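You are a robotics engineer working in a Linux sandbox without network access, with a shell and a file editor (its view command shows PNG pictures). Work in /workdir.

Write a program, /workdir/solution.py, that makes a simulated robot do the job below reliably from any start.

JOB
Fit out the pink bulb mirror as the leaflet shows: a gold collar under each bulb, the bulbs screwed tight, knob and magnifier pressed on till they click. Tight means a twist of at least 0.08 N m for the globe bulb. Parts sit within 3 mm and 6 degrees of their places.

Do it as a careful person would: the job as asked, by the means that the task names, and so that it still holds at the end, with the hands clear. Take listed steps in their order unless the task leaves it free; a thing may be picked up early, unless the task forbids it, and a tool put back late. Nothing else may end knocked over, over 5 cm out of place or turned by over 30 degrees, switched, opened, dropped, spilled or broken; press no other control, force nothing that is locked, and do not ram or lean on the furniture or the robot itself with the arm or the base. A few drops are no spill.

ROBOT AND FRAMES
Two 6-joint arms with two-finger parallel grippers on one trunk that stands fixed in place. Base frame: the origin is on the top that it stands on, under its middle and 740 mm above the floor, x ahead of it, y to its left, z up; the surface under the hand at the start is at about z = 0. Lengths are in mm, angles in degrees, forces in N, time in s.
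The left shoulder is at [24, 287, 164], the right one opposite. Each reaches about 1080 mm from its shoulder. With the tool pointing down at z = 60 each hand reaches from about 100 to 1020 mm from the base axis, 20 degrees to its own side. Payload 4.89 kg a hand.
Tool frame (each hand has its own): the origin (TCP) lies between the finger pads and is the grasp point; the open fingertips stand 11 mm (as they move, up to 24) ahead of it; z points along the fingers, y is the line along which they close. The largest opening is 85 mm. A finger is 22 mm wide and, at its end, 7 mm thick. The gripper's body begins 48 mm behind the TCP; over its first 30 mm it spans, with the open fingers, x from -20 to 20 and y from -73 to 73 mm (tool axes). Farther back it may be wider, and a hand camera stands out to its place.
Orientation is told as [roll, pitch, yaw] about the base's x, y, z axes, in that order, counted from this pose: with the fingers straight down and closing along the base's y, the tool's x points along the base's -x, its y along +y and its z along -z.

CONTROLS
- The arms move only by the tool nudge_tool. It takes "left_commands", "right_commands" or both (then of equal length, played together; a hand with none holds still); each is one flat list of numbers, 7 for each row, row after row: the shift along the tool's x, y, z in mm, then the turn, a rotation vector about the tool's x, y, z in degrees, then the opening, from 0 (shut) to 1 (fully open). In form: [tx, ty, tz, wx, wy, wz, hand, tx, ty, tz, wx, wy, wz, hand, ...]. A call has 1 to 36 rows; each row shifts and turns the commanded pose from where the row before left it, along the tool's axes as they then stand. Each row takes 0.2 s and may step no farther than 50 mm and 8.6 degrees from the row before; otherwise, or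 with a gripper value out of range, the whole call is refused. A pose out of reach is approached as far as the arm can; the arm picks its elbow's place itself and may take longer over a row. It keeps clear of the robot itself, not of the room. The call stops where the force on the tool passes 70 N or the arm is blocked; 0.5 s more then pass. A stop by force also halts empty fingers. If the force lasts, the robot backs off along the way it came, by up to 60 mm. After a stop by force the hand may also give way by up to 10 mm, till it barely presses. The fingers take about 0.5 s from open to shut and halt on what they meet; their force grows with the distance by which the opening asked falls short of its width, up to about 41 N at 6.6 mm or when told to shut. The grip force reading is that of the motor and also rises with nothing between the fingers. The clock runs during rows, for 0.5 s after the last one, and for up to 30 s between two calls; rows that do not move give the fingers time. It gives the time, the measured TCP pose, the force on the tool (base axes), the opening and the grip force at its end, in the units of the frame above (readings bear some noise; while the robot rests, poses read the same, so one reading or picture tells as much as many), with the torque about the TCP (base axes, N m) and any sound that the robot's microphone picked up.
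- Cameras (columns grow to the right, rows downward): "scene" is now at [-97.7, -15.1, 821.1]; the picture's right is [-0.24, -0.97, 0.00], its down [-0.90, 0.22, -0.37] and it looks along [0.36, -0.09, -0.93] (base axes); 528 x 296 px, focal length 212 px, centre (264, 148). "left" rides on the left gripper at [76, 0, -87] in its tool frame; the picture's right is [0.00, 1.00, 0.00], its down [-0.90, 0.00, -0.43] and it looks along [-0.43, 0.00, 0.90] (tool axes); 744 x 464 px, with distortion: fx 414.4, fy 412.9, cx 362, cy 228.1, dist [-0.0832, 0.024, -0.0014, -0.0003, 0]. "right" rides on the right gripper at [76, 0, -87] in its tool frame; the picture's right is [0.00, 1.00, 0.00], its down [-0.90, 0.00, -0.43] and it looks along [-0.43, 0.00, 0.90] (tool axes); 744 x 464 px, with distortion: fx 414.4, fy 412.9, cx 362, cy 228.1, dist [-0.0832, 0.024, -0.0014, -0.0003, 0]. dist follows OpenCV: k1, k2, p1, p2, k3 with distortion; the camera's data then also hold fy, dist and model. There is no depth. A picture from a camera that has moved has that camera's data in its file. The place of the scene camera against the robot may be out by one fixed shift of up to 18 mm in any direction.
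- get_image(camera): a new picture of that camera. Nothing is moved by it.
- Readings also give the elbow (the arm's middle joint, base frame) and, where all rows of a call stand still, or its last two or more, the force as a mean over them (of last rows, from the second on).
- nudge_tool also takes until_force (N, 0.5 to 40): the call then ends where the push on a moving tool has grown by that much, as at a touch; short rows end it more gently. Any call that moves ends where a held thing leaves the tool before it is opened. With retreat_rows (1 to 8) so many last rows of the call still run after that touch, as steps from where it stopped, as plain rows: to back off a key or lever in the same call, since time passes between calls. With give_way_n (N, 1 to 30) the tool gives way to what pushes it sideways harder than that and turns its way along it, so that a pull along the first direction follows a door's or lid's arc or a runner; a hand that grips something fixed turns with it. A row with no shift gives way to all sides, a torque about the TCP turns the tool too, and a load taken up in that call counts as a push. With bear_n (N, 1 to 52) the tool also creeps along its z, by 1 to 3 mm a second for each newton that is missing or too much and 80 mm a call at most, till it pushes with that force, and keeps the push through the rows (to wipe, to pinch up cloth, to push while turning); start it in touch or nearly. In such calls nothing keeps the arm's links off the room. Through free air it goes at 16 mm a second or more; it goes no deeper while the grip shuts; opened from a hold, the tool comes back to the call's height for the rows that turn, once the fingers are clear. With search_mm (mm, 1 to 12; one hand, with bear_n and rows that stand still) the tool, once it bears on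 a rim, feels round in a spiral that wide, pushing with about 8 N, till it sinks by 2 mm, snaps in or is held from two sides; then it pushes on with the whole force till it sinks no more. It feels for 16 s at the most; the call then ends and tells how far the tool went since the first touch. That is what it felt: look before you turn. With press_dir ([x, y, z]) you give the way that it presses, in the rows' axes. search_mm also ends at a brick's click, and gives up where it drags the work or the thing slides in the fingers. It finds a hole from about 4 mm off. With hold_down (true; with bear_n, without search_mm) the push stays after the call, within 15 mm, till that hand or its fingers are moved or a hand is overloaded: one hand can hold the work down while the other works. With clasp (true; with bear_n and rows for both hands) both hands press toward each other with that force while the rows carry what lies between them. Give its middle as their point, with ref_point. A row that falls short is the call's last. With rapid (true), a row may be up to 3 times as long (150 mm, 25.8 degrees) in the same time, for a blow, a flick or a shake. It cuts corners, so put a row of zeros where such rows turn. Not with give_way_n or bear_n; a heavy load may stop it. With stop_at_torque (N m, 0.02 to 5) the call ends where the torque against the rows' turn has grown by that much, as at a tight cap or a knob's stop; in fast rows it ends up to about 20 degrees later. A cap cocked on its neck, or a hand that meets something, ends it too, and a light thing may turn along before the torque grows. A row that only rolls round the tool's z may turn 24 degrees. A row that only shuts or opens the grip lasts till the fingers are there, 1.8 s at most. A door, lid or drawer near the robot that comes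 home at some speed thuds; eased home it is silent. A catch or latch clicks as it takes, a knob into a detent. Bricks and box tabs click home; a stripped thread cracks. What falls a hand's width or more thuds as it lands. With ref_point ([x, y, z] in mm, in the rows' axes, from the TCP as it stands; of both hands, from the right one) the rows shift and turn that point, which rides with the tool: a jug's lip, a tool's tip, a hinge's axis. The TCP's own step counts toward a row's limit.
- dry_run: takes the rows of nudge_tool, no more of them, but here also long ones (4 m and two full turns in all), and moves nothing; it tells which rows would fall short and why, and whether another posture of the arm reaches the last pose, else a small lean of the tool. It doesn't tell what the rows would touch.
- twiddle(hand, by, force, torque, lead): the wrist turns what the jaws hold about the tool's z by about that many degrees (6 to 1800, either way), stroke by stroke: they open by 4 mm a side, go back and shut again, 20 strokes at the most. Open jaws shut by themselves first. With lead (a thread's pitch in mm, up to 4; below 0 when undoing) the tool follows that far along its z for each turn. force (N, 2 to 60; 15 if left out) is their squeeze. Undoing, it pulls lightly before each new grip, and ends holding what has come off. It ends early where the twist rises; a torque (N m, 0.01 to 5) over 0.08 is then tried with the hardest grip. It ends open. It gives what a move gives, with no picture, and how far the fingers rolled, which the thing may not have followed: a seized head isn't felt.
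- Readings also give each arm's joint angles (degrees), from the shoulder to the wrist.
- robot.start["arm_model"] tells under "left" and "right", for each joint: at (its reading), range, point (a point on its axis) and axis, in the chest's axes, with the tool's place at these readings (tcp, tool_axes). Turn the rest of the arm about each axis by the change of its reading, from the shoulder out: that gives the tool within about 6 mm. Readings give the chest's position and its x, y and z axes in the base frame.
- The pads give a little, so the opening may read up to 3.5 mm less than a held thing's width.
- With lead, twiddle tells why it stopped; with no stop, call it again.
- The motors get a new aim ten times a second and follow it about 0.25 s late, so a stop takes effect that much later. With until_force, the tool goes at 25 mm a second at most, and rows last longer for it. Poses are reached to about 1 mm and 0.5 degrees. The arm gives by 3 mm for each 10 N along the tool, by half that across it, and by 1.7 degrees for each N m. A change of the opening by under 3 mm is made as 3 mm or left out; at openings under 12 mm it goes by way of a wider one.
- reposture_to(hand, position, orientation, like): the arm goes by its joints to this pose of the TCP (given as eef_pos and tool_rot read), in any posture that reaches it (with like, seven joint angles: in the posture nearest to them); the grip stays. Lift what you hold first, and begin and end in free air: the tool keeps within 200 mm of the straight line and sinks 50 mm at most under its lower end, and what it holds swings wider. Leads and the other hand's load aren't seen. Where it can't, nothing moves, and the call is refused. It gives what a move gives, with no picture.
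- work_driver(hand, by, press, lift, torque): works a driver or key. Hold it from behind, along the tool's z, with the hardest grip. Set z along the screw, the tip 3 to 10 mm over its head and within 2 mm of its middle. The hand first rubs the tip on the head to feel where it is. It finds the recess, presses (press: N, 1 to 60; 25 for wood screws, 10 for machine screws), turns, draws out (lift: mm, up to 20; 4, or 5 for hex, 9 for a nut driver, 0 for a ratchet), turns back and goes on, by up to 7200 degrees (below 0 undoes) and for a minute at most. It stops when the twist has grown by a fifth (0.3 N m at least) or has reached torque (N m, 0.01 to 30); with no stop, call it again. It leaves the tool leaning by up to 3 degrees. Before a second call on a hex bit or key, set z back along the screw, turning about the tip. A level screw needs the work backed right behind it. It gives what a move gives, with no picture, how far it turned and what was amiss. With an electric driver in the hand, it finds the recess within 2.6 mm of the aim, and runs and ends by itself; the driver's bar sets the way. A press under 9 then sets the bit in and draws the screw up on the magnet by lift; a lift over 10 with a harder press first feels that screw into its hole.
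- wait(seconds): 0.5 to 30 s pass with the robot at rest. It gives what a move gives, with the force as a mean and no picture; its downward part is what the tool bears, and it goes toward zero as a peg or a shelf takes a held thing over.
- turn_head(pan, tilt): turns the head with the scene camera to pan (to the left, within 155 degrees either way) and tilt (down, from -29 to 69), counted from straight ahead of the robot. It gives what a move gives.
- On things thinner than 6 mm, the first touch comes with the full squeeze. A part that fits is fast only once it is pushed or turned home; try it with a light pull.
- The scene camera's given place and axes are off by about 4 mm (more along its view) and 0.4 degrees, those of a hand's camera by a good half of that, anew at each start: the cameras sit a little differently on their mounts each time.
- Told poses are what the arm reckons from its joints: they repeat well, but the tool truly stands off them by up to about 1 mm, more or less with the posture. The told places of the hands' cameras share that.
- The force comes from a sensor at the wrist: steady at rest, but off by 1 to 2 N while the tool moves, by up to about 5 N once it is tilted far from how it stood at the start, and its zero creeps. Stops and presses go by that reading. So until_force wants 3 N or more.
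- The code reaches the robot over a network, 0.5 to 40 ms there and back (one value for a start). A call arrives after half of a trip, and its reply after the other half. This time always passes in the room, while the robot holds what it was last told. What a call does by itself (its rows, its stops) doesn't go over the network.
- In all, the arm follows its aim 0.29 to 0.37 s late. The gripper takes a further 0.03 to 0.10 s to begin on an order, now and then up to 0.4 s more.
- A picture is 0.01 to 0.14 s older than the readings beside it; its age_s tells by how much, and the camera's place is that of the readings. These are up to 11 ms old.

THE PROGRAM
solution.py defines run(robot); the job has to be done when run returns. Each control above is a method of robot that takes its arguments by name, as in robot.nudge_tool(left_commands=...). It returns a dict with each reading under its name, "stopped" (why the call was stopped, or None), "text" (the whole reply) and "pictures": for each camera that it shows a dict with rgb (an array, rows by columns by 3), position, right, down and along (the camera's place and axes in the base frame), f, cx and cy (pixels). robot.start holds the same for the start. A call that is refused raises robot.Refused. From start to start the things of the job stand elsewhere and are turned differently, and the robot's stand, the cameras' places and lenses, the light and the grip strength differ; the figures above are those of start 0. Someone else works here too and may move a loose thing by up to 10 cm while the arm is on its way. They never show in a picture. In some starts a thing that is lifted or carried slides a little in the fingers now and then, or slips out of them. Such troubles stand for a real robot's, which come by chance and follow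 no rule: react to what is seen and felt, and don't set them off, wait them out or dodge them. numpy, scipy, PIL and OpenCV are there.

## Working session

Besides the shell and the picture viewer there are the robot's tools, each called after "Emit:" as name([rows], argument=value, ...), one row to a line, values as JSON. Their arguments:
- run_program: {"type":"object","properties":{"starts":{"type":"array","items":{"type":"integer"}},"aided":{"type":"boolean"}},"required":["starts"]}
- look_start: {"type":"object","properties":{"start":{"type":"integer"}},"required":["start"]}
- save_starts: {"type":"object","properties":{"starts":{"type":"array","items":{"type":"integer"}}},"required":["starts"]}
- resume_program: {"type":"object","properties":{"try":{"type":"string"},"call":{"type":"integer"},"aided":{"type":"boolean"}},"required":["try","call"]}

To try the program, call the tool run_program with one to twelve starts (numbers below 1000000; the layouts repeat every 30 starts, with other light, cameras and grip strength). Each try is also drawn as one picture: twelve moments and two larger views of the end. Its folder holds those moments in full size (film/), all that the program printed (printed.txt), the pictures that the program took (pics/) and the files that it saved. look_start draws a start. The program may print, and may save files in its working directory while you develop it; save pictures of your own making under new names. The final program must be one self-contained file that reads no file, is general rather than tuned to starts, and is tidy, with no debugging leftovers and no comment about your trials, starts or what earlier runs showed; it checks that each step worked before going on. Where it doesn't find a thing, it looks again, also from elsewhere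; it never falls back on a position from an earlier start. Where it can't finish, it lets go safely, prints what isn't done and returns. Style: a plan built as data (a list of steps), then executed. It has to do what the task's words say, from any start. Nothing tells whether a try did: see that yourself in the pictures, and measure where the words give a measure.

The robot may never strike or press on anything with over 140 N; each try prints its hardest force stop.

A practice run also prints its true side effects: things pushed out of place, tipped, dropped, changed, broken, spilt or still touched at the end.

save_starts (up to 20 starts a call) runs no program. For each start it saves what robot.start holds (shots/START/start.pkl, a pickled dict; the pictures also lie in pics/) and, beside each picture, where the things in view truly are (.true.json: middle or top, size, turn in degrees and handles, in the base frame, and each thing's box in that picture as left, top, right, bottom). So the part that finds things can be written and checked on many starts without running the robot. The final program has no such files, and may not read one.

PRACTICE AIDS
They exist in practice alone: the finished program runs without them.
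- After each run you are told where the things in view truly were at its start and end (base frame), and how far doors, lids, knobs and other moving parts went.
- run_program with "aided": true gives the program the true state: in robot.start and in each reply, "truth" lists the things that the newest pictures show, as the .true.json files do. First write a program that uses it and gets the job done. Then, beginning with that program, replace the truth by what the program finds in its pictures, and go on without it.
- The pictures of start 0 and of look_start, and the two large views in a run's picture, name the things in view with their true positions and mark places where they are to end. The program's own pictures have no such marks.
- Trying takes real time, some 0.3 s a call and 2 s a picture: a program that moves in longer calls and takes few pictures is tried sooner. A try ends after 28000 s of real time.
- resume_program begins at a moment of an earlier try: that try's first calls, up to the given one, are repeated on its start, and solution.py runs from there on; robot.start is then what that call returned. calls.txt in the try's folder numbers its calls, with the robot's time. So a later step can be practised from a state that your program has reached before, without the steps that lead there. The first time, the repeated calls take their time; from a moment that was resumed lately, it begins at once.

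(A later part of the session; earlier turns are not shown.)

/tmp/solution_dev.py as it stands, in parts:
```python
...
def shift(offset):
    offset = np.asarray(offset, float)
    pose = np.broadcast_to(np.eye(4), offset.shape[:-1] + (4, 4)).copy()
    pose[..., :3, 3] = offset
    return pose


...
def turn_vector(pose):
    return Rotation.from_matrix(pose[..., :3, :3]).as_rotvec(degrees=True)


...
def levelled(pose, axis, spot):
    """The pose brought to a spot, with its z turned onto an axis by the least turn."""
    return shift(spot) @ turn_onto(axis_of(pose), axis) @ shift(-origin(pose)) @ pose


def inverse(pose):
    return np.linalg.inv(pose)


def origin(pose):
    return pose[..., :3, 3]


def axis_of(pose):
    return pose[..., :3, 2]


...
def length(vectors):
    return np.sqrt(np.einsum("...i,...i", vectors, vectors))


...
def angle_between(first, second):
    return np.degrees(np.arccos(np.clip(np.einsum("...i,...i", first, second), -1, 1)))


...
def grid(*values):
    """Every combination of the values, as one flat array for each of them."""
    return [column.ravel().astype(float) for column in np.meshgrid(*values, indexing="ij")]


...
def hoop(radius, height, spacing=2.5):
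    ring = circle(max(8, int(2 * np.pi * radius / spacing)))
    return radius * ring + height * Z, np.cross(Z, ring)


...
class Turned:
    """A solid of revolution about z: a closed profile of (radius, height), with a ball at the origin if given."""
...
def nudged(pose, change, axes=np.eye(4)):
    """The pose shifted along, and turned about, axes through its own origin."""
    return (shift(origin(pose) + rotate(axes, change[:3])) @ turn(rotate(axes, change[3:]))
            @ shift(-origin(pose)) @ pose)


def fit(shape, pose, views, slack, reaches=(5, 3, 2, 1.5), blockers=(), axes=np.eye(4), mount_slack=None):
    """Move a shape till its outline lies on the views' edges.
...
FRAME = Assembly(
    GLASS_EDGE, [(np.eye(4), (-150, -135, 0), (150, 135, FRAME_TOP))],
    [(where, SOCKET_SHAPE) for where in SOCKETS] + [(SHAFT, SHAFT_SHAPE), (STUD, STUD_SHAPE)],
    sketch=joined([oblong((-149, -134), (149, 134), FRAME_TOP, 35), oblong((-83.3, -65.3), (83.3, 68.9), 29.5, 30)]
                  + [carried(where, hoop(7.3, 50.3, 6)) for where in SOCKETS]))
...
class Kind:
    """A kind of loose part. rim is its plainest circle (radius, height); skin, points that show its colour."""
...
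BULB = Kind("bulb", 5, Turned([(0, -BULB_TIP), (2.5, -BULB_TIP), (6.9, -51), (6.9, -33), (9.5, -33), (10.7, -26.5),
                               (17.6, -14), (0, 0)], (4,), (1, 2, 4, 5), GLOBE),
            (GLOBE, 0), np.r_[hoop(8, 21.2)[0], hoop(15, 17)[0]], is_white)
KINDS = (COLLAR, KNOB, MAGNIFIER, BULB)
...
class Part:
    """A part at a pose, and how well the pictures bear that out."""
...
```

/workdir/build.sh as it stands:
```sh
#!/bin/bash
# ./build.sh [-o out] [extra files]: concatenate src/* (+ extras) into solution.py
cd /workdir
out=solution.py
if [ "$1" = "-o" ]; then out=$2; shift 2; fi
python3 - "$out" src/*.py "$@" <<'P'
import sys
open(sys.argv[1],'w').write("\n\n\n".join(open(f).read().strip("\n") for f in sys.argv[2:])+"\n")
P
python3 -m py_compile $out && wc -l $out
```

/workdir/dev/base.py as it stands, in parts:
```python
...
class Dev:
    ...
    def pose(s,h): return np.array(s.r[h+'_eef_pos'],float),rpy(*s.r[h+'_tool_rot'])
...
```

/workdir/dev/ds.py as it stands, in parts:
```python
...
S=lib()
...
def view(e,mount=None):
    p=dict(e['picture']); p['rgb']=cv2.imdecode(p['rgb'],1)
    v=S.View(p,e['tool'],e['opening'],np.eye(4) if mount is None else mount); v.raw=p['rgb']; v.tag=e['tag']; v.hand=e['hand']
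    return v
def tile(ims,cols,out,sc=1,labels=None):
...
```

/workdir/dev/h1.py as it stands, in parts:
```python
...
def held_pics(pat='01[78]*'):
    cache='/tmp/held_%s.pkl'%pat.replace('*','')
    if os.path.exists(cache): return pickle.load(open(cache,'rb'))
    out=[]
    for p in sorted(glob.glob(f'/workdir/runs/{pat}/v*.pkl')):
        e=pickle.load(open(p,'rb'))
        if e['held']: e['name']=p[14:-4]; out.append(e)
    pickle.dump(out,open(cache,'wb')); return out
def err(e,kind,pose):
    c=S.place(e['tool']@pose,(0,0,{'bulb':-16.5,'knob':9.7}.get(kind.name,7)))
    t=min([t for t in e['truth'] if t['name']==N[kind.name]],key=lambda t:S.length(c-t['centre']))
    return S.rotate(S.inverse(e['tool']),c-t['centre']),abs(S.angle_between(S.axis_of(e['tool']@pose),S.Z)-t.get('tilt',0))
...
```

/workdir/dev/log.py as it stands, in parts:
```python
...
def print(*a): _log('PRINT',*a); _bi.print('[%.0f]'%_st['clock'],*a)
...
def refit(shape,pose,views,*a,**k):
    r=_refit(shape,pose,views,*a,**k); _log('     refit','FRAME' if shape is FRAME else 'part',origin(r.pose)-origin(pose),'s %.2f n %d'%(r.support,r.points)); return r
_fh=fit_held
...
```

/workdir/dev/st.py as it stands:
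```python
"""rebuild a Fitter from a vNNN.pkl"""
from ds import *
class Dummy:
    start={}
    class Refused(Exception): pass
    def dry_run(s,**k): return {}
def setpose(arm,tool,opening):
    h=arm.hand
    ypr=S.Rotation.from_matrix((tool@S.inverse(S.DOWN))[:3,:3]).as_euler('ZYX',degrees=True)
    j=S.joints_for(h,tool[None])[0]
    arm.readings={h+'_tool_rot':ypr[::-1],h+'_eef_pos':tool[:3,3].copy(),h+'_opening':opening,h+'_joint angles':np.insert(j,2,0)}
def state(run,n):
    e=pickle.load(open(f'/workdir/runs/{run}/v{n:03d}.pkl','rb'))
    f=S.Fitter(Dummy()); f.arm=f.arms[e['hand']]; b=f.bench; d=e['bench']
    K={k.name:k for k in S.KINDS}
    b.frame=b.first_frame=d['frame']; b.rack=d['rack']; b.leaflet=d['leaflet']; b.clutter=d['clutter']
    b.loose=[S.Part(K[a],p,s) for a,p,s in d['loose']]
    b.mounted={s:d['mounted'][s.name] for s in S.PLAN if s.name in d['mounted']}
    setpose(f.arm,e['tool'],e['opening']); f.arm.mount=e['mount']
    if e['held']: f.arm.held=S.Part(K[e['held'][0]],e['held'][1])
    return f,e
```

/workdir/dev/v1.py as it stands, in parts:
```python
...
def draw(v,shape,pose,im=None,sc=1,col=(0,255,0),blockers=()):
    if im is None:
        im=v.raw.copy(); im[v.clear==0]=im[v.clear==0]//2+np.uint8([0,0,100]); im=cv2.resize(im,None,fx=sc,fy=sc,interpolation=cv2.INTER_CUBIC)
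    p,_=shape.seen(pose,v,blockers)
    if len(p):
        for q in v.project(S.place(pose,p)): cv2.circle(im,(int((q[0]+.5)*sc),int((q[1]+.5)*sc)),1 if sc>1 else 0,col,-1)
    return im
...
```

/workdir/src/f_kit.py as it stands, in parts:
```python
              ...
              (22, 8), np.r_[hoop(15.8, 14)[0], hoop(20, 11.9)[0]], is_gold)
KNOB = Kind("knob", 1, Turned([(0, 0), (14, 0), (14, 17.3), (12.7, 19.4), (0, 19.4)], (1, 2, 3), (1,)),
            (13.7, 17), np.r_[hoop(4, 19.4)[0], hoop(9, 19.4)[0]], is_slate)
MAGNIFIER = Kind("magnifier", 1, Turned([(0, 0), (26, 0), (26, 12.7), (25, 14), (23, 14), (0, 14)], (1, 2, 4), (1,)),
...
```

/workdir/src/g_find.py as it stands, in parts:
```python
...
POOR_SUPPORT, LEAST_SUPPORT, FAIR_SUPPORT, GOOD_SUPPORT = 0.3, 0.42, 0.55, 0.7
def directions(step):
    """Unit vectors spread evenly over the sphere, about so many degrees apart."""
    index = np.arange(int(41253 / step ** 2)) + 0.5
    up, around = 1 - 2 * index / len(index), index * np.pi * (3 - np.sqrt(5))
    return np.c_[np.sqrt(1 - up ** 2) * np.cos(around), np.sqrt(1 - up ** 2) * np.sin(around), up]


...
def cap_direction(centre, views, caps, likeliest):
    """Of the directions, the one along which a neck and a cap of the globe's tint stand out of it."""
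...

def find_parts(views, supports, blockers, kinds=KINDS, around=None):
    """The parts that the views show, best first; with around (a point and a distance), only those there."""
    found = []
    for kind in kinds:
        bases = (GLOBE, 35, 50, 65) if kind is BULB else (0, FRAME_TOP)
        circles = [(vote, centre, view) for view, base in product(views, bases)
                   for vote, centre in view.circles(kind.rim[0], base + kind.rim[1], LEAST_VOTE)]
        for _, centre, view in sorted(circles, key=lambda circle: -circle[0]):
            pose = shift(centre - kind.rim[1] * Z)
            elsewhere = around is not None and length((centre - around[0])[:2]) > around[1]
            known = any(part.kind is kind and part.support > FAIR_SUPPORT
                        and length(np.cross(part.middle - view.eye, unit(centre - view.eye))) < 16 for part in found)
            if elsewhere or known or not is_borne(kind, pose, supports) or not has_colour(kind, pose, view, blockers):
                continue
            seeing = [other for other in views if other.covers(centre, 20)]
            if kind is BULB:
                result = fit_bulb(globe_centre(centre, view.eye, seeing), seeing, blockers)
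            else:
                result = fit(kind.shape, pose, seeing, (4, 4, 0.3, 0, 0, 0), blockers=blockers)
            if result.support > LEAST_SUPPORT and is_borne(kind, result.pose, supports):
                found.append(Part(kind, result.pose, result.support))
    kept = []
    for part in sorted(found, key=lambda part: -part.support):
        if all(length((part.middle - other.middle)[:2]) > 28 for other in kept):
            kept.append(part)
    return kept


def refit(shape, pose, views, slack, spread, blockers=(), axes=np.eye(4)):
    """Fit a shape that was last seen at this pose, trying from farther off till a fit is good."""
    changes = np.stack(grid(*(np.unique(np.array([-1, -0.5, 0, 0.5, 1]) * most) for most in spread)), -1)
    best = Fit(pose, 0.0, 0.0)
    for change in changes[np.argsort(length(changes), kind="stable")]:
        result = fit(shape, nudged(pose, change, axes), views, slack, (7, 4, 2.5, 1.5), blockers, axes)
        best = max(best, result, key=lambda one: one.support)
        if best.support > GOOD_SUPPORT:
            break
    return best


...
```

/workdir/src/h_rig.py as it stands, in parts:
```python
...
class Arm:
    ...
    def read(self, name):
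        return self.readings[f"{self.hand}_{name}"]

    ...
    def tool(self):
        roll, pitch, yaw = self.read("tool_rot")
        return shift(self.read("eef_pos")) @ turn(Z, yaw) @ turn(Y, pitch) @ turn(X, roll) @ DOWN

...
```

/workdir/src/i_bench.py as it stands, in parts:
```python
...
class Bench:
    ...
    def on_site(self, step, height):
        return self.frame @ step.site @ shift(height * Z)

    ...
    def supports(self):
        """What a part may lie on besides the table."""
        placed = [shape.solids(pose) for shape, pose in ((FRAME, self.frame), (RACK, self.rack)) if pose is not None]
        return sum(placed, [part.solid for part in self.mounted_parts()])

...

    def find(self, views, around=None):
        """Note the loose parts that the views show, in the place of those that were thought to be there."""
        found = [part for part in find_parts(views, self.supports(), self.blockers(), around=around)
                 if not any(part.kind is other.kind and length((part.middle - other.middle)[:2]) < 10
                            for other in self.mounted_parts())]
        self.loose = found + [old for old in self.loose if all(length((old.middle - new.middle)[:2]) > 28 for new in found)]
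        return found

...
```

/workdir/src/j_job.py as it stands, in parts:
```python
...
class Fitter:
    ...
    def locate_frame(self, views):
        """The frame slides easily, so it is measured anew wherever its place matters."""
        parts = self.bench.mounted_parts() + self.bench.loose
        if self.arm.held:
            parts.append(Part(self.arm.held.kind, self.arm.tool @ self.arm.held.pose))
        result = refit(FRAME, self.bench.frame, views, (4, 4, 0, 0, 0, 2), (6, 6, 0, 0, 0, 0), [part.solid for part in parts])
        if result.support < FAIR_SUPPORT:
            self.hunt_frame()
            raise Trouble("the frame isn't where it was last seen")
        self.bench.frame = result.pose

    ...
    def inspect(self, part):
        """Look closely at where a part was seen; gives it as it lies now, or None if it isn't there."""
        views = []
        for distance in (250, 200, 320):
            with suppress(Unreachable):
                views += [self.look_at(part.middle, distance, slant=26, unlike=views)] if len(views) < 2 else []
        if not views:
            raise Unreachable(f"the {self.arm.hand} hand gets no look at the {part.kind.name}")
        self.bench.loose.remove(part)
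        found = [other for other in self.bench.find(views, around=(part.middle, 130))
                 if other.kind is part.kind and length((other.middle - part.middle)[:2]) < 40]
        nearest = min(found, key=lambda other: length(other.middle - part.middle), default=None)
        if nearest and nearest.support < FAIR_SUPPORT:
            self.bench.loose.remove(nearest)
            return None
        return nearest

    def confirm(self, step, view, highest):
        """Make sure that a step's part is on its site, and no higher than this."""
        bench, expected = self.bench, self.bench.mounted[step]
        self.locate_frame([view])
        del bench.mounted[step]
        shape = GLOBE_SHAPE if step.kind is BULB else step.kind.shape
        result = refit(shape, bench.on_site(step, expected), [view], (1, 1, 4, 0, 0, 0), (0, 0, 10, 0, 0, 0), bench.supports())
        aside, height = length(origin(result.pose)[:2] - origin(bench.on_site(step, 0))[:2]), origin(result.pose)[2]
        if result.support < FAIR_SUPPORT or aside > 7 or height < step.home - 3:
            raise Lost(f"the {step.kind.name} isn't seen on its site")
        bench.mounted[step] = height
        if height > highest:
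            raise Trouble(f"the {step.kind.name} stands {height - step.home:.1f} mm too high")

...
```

```bash
cd /workdir; python3 - <<'E'
p='src/g_find.py'; s=open(p).read()
a=s.index('def refit(')
s=s[:a]+'''def around(pose, spread, axes=np.eye(4)):
    """Poses up to so far along and about the axes from this one, the nearest first."""
    changes = np.stack(grid(*(np.unique(np.array([-1, -0.5, 0, 0.5, 1]) * most) for most in spread)), -1)
    return [nudged(pose, change, axes) for change in changes[np.argsort(length(changes), kind="stable")]]


def refit(shape, starts, views, slack, blockers=(), axes=np.eye(4)):
    """Fit a shape from one start after another till a fit is good; of the others, those near the first start are preferred."""
    def merit(result):
        change = inverse(starts[0]) @ result.pose
        return result.support - 0.015 * length(origin(change)) - 0.005 * length(turn_vector(change))

    results = []
    for start in starts:
        results.append(fit(shape, start, views, slack, (7, 4, 2.5, 1.5), blockers, axes))
        if merit(results[-1]) > GOOD_SUPPORT:
            break
    return max(results, key=merit)


def fit_held(part, view):
    """Where a part, thought to be at its pose in the tool's frame, truly sits between the fingers."""
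    starts = around(view.tool @ part.pose, (12, 0, 10, 0, 0, 0), view.tool)
    slack = (2, 1.5, 2, 0.2, 2, 0.2)
    if part.kind is BULB:
        caps, likeliest = directions(3), -axis_of(starts[0])
        caps = caps[angle_between(caps, likeliest) < 40]
        starts = around(starts[0], (0, 0, 0, 5, 5, 0), starts[0])[:5] + [
            levelled(start, -cap_direction(origin(start), [view], caps, likeliest), origin(start)) for start in starts] + starts[1:]
        slack = (2, 1.5, 2, 4, 4, 4)
    result = refit(part.kind.shape, starts, [view], slack, axes=view.tool)
    return Part(part.kind, inverse(view.tool) @ result.pose, result.support)
'''
s=s.replace("kinds=KINDS, around=None","kinds=KINDS, near=None").replace("with around (a point","with near (a point").replace("elsewhere = around is not None and length((centre - around[0])[:2]) > around[1]","elsewhere = near is not None and length((centre - near[0])[:2]) > near[1]")
open(p,'w').write(s)
p='src/i_bench.py'; s=open(p).read()
s=s.replace("def find(self, views, around=None)","def find(self, views, near=None)").replace("around=around","near=near")
open(p,'w').write(s)
p='src/j_job.py'; s=open(p).read()
s=s.replace("around=(part.middle, 130)","near=(part.middle, 130)")
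s=s.replace("refit(FRAME, self.bench.frame, views, (4, 4, 0, 0, 0, 2), (6, 6, 0, 0, 0, 0), [part.solid for part in parts])","refit(FRAME, around(self.bench.frame, (6, 6, 0, 0, 0, 0)), views, (4, 4, 0, 0, 0, 2), [part.solid for part in parts])")
s=s.replace("refit(shape, bench.on_site(step, expected), [view], (1, 1, 4, 0, 0, 0), (0, 0, 10, 0, 0, 0), bench.supports())","refit(shape, around(bench.on_site(step, expected), (0, 0, 10, 0, 0, 0)), [view], (1, 1, 4, 0, 0, 0), bench.supports())")
open(p,'w').write(s)
p='dev/log.py'; s=open(p).read()
s=s.replace("origin(r.pose)-origin(pose),'s %.2f n","origin(r.pose)-origin(pose[0]),'s %.2f n")
open(p,'w').write(s)
E
cd dev; (OMP_NUM_THREADS=1 python3 h1.py "collar knob magnifier" > /tmp/a.txt &  OMP_NUM_THREADS=1 python3 h1.py "bulb" > /tmp/b.txt; wait; cat /tmp/a.txt /tmp/b.txt)
```

```text
017_start1/v037 collar err [-1.4 -0.9  2. ] 1 s 0.84 prior err [-0.9 -0.6  0.8] 0
017_start12/v051 magnifier err [-0.1  0.3  0. ] 1 s 0.70 prior err [ 0.5 -0.3  6.4] 0
017_start23/v048 magnifier err [-0.6 -0.3 -0.2] 1 s 0.54 prior err [-0.4  0.1  0.5] 0
018_start13/v042 knob err [-1.3 -0.7  2.1] 1 s 0.86 prior err [ 0.3 -0.2  0.2] 0
018_start15/v042 knob err [-4.9 -0.5  4.4] 1 s 0.74 prior err [-1.  -0.9  0.4] 0
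018_start6/v032 collar err [-0.9  0.2  0.5] 3 s 0.49 prior err [-0.2  0.4 -1. ] 3
018_start6/v033 collar err [-0.9  0.1  0.6] 2 s 0.52 prior err [-0.2  0.5 -1.1] 3
collar 97 median [-0.38 -0.2   0.35  0.44  0.8   0.03 -0.22  0.1   0.2 ] 
   std [0.73 0.73 0.46 0.39 0.07 0.76 0.47 0.44 0.39]
knob 19 median [-0.68  0.06  0.81  0.4   0.73  0.14 -0.11 -0.06  0.22] 
   std [1.25 0.78 1.06 0.33 0.07 0.78 0.51 0.41 0.26]
magnifier 19 median [-0.13  0.16 -0.25  0.36  0.82 -0.15 -0.05 -0.05  0.22] 
   std [0.76 0.55 0.41 0.26 0.08 0.72 0.46 1.55 0.54]
018_start13/v084 bulb err [-0.8  0.2  0.9] 0 s 0.54 prior err [-0.4 -1.3  0.4] 1
bulb 105 median [-0.2   0.18 -0.11  0.47  0.75 -0.42 -0.2  -0.52  0.69] 
   std [0.71 0.86 0.55 0.43 0.08 0.87 0.74 0.66 1.13]
```

```bash
cd /workdir/dev; cat > d2.py <<'E'
from h1 import *
from v1 import draw
ims=[];lab=[]
for run,n in (('018_start15',42),('018_start13',42),('018_start6',32)):
    f,e=state(run,n); v=view(e,e['mount'])
    h=f.arm.held; d,_=err(e,h.kind,h.pose)
    ims.append(draw(v,h.kind.shape,v.tool@S.shift(-d)@h.pose,sc=4)[700:1200,1200:1700])
tile(ims,3,'/workdir/view/a.png',1)
E
OMP_NUM_THREADS=1 python3 d2.py
```

```text
(no output)
```

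View /workdir/view/a.png

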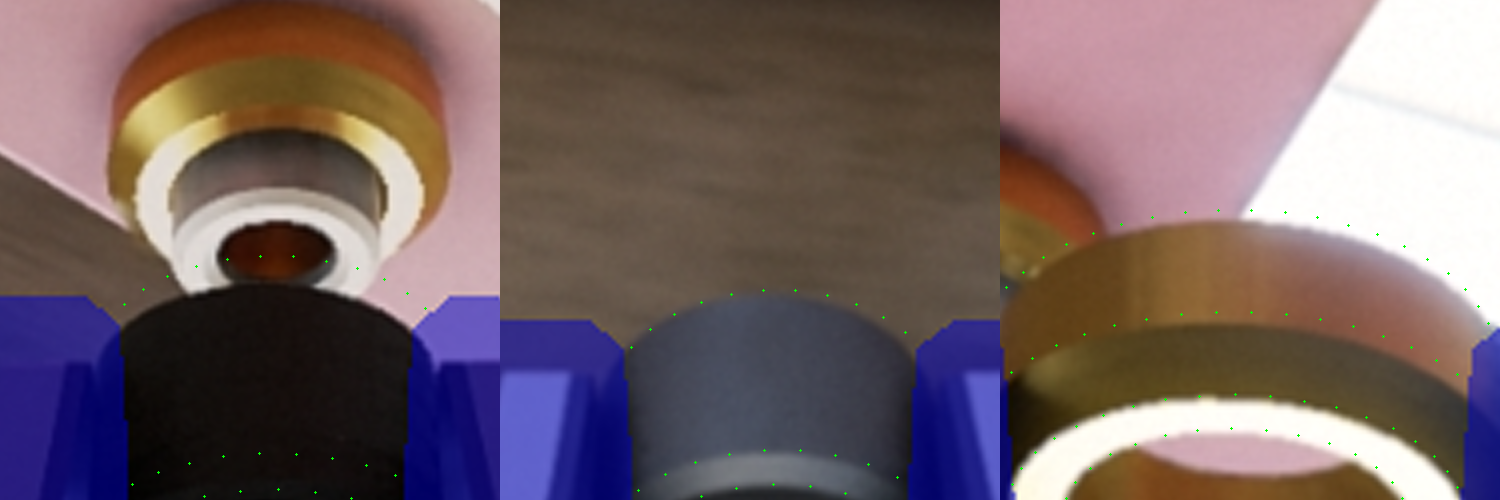

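```bash
cd /workdir/dev; cat > d2.py <<'E'
from h1 import *
from v1 import draw
ims=[];lab=[]
for run,n in (('018_start15',42),('018_start13',42),('018_start7',42)):
    f,e=state(run,n); v=view(e,e['mount']); v.raw=(255*(v.raw/255.)**0.55).astype(np.uint8)
    h=f.arm.held
    ims.append(draw(v,h.kind.shape,v.tool@h.pose,sc=4)[920:1480,1220:1680]); print(S.origin(e['mount']))
tile(ims,3,'/workdir/view/a.png',1)
E
OMP_NUM_THREADS=1 python3 d2.py
```

```text
[-0.97  0.97  1.53]
[-1.08 -0.7  -0.58]
[0.64 0.66 1.44]
```

View /workdir/view/a.png

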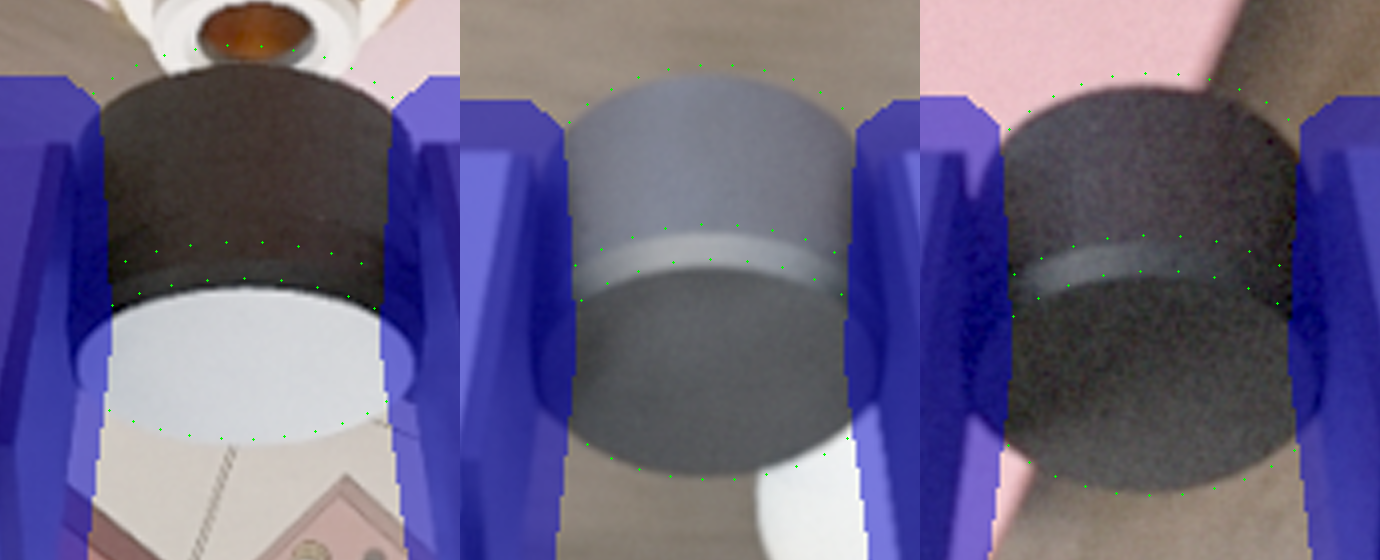

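```bash
cd /workdir/dev; cat > d3.py <<'E'
from h1 import *
es=[e for e in held_pics() if e['held'][0]=='knob']; vs=[view(e,e['mount']) for e in es]
for z0,z1,r2,z2 in ((0,17.3,12.7,19.4),(0.5,17.3,12.7,19.4),(0.8,17.3,12.7,19.4),(0.8,17.5,12.5,19.4),(0.5,17.3,12.5,19.),(0,17,12.5,19),(0,17,12.5,18.5),(0,17.,12,19)):
    k=S.Kind('knob',1,S.Turned([(0,0),(14,z0),(14,z1),(r2,z2),(0,z2)],(1,2,3),(1,)),(13.7,17),None,None)
    r=[]
    for e,v in zip(es,vs):
        h=S.fit_held(S.Part(k,e['held'][1]),v); r.append([*(S.origin(h.pose)-S.origin(e['held'][1])),h.support])
    r=np.array(r); print(z0,z1,r2,z2,r.mean(0),r.std(0),np.abs(r).max(0)[:3])
E
OMP_NUM_THREADS=1 python3 d3.py
```

```text
0 17.3 12.7 19.4 [-0.87  0.28  1.11  0.74] [0.89 0.76 0.9  0.07] [4.04 1.82 4.06]
0.5 17.3 12.7 19.4 [-0.37  0.26  0.73  0.77] [0.55 0.77 0.54 0.07] [1.52 1.82 1.85]
0.8 17.3 12.7 19.4 [-0.08  0.25  0.51  0.76] [0.5  0.77 0.51 0.06] [1.04 1.87 1.74]
0.8 17.5 12.5 19.4 [-0.05  0.27  0.33  0.81] [0.54 0.77 0.43 0.05] [1.12 1.89 0.93]
0.5 17.3 12.5 19.0 [-0.06  0.27  0.05  0.81] [0.54 0.79 0.4  0.05] [1.11 1.89 1.  ]
0 17 12.5 19 [-0.48  0.26  0.29  0.8 ] [0.59 0.76 0.48 0.06] [1.73 1.83 1.14]
0 17 12.5 18.5 [-0.2   0.26 -0.23  0.81] [0.56 0.78 0.39 0.06] [1.34 1.85 1.18]
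0 17.0 12 19 [-0.28  0.22 -0.2   0.66] [0.57 0.75 0.37 0.06] [1.39 1.79 1.03]
```

```bash
cd /workdir; python3 - <<'E'
p='src/f_kit.py'; s=open(p).read()
s=s.replace("Turned([(0, 0), (14, 0), (14, 17.3), (12.7, 19.4), (0, 19.4)], (1, 2, 3), (1,))","Turned([(0, 0), (14, 0.5), (14, 17.3), (12.5, 19), (0, 19)], (1, 2, 3), (1,))")
s=s.replace("np.r_[hoop(4, 19.4)[0], hoop(9, 19.4)[0]]","np.r_[hoop(4, 19)[0], hoop(9, 19)[0]]")
open(p,'w').write(s)
E
./build.sh dev/log.py
```

```text
1751 solution.py
```

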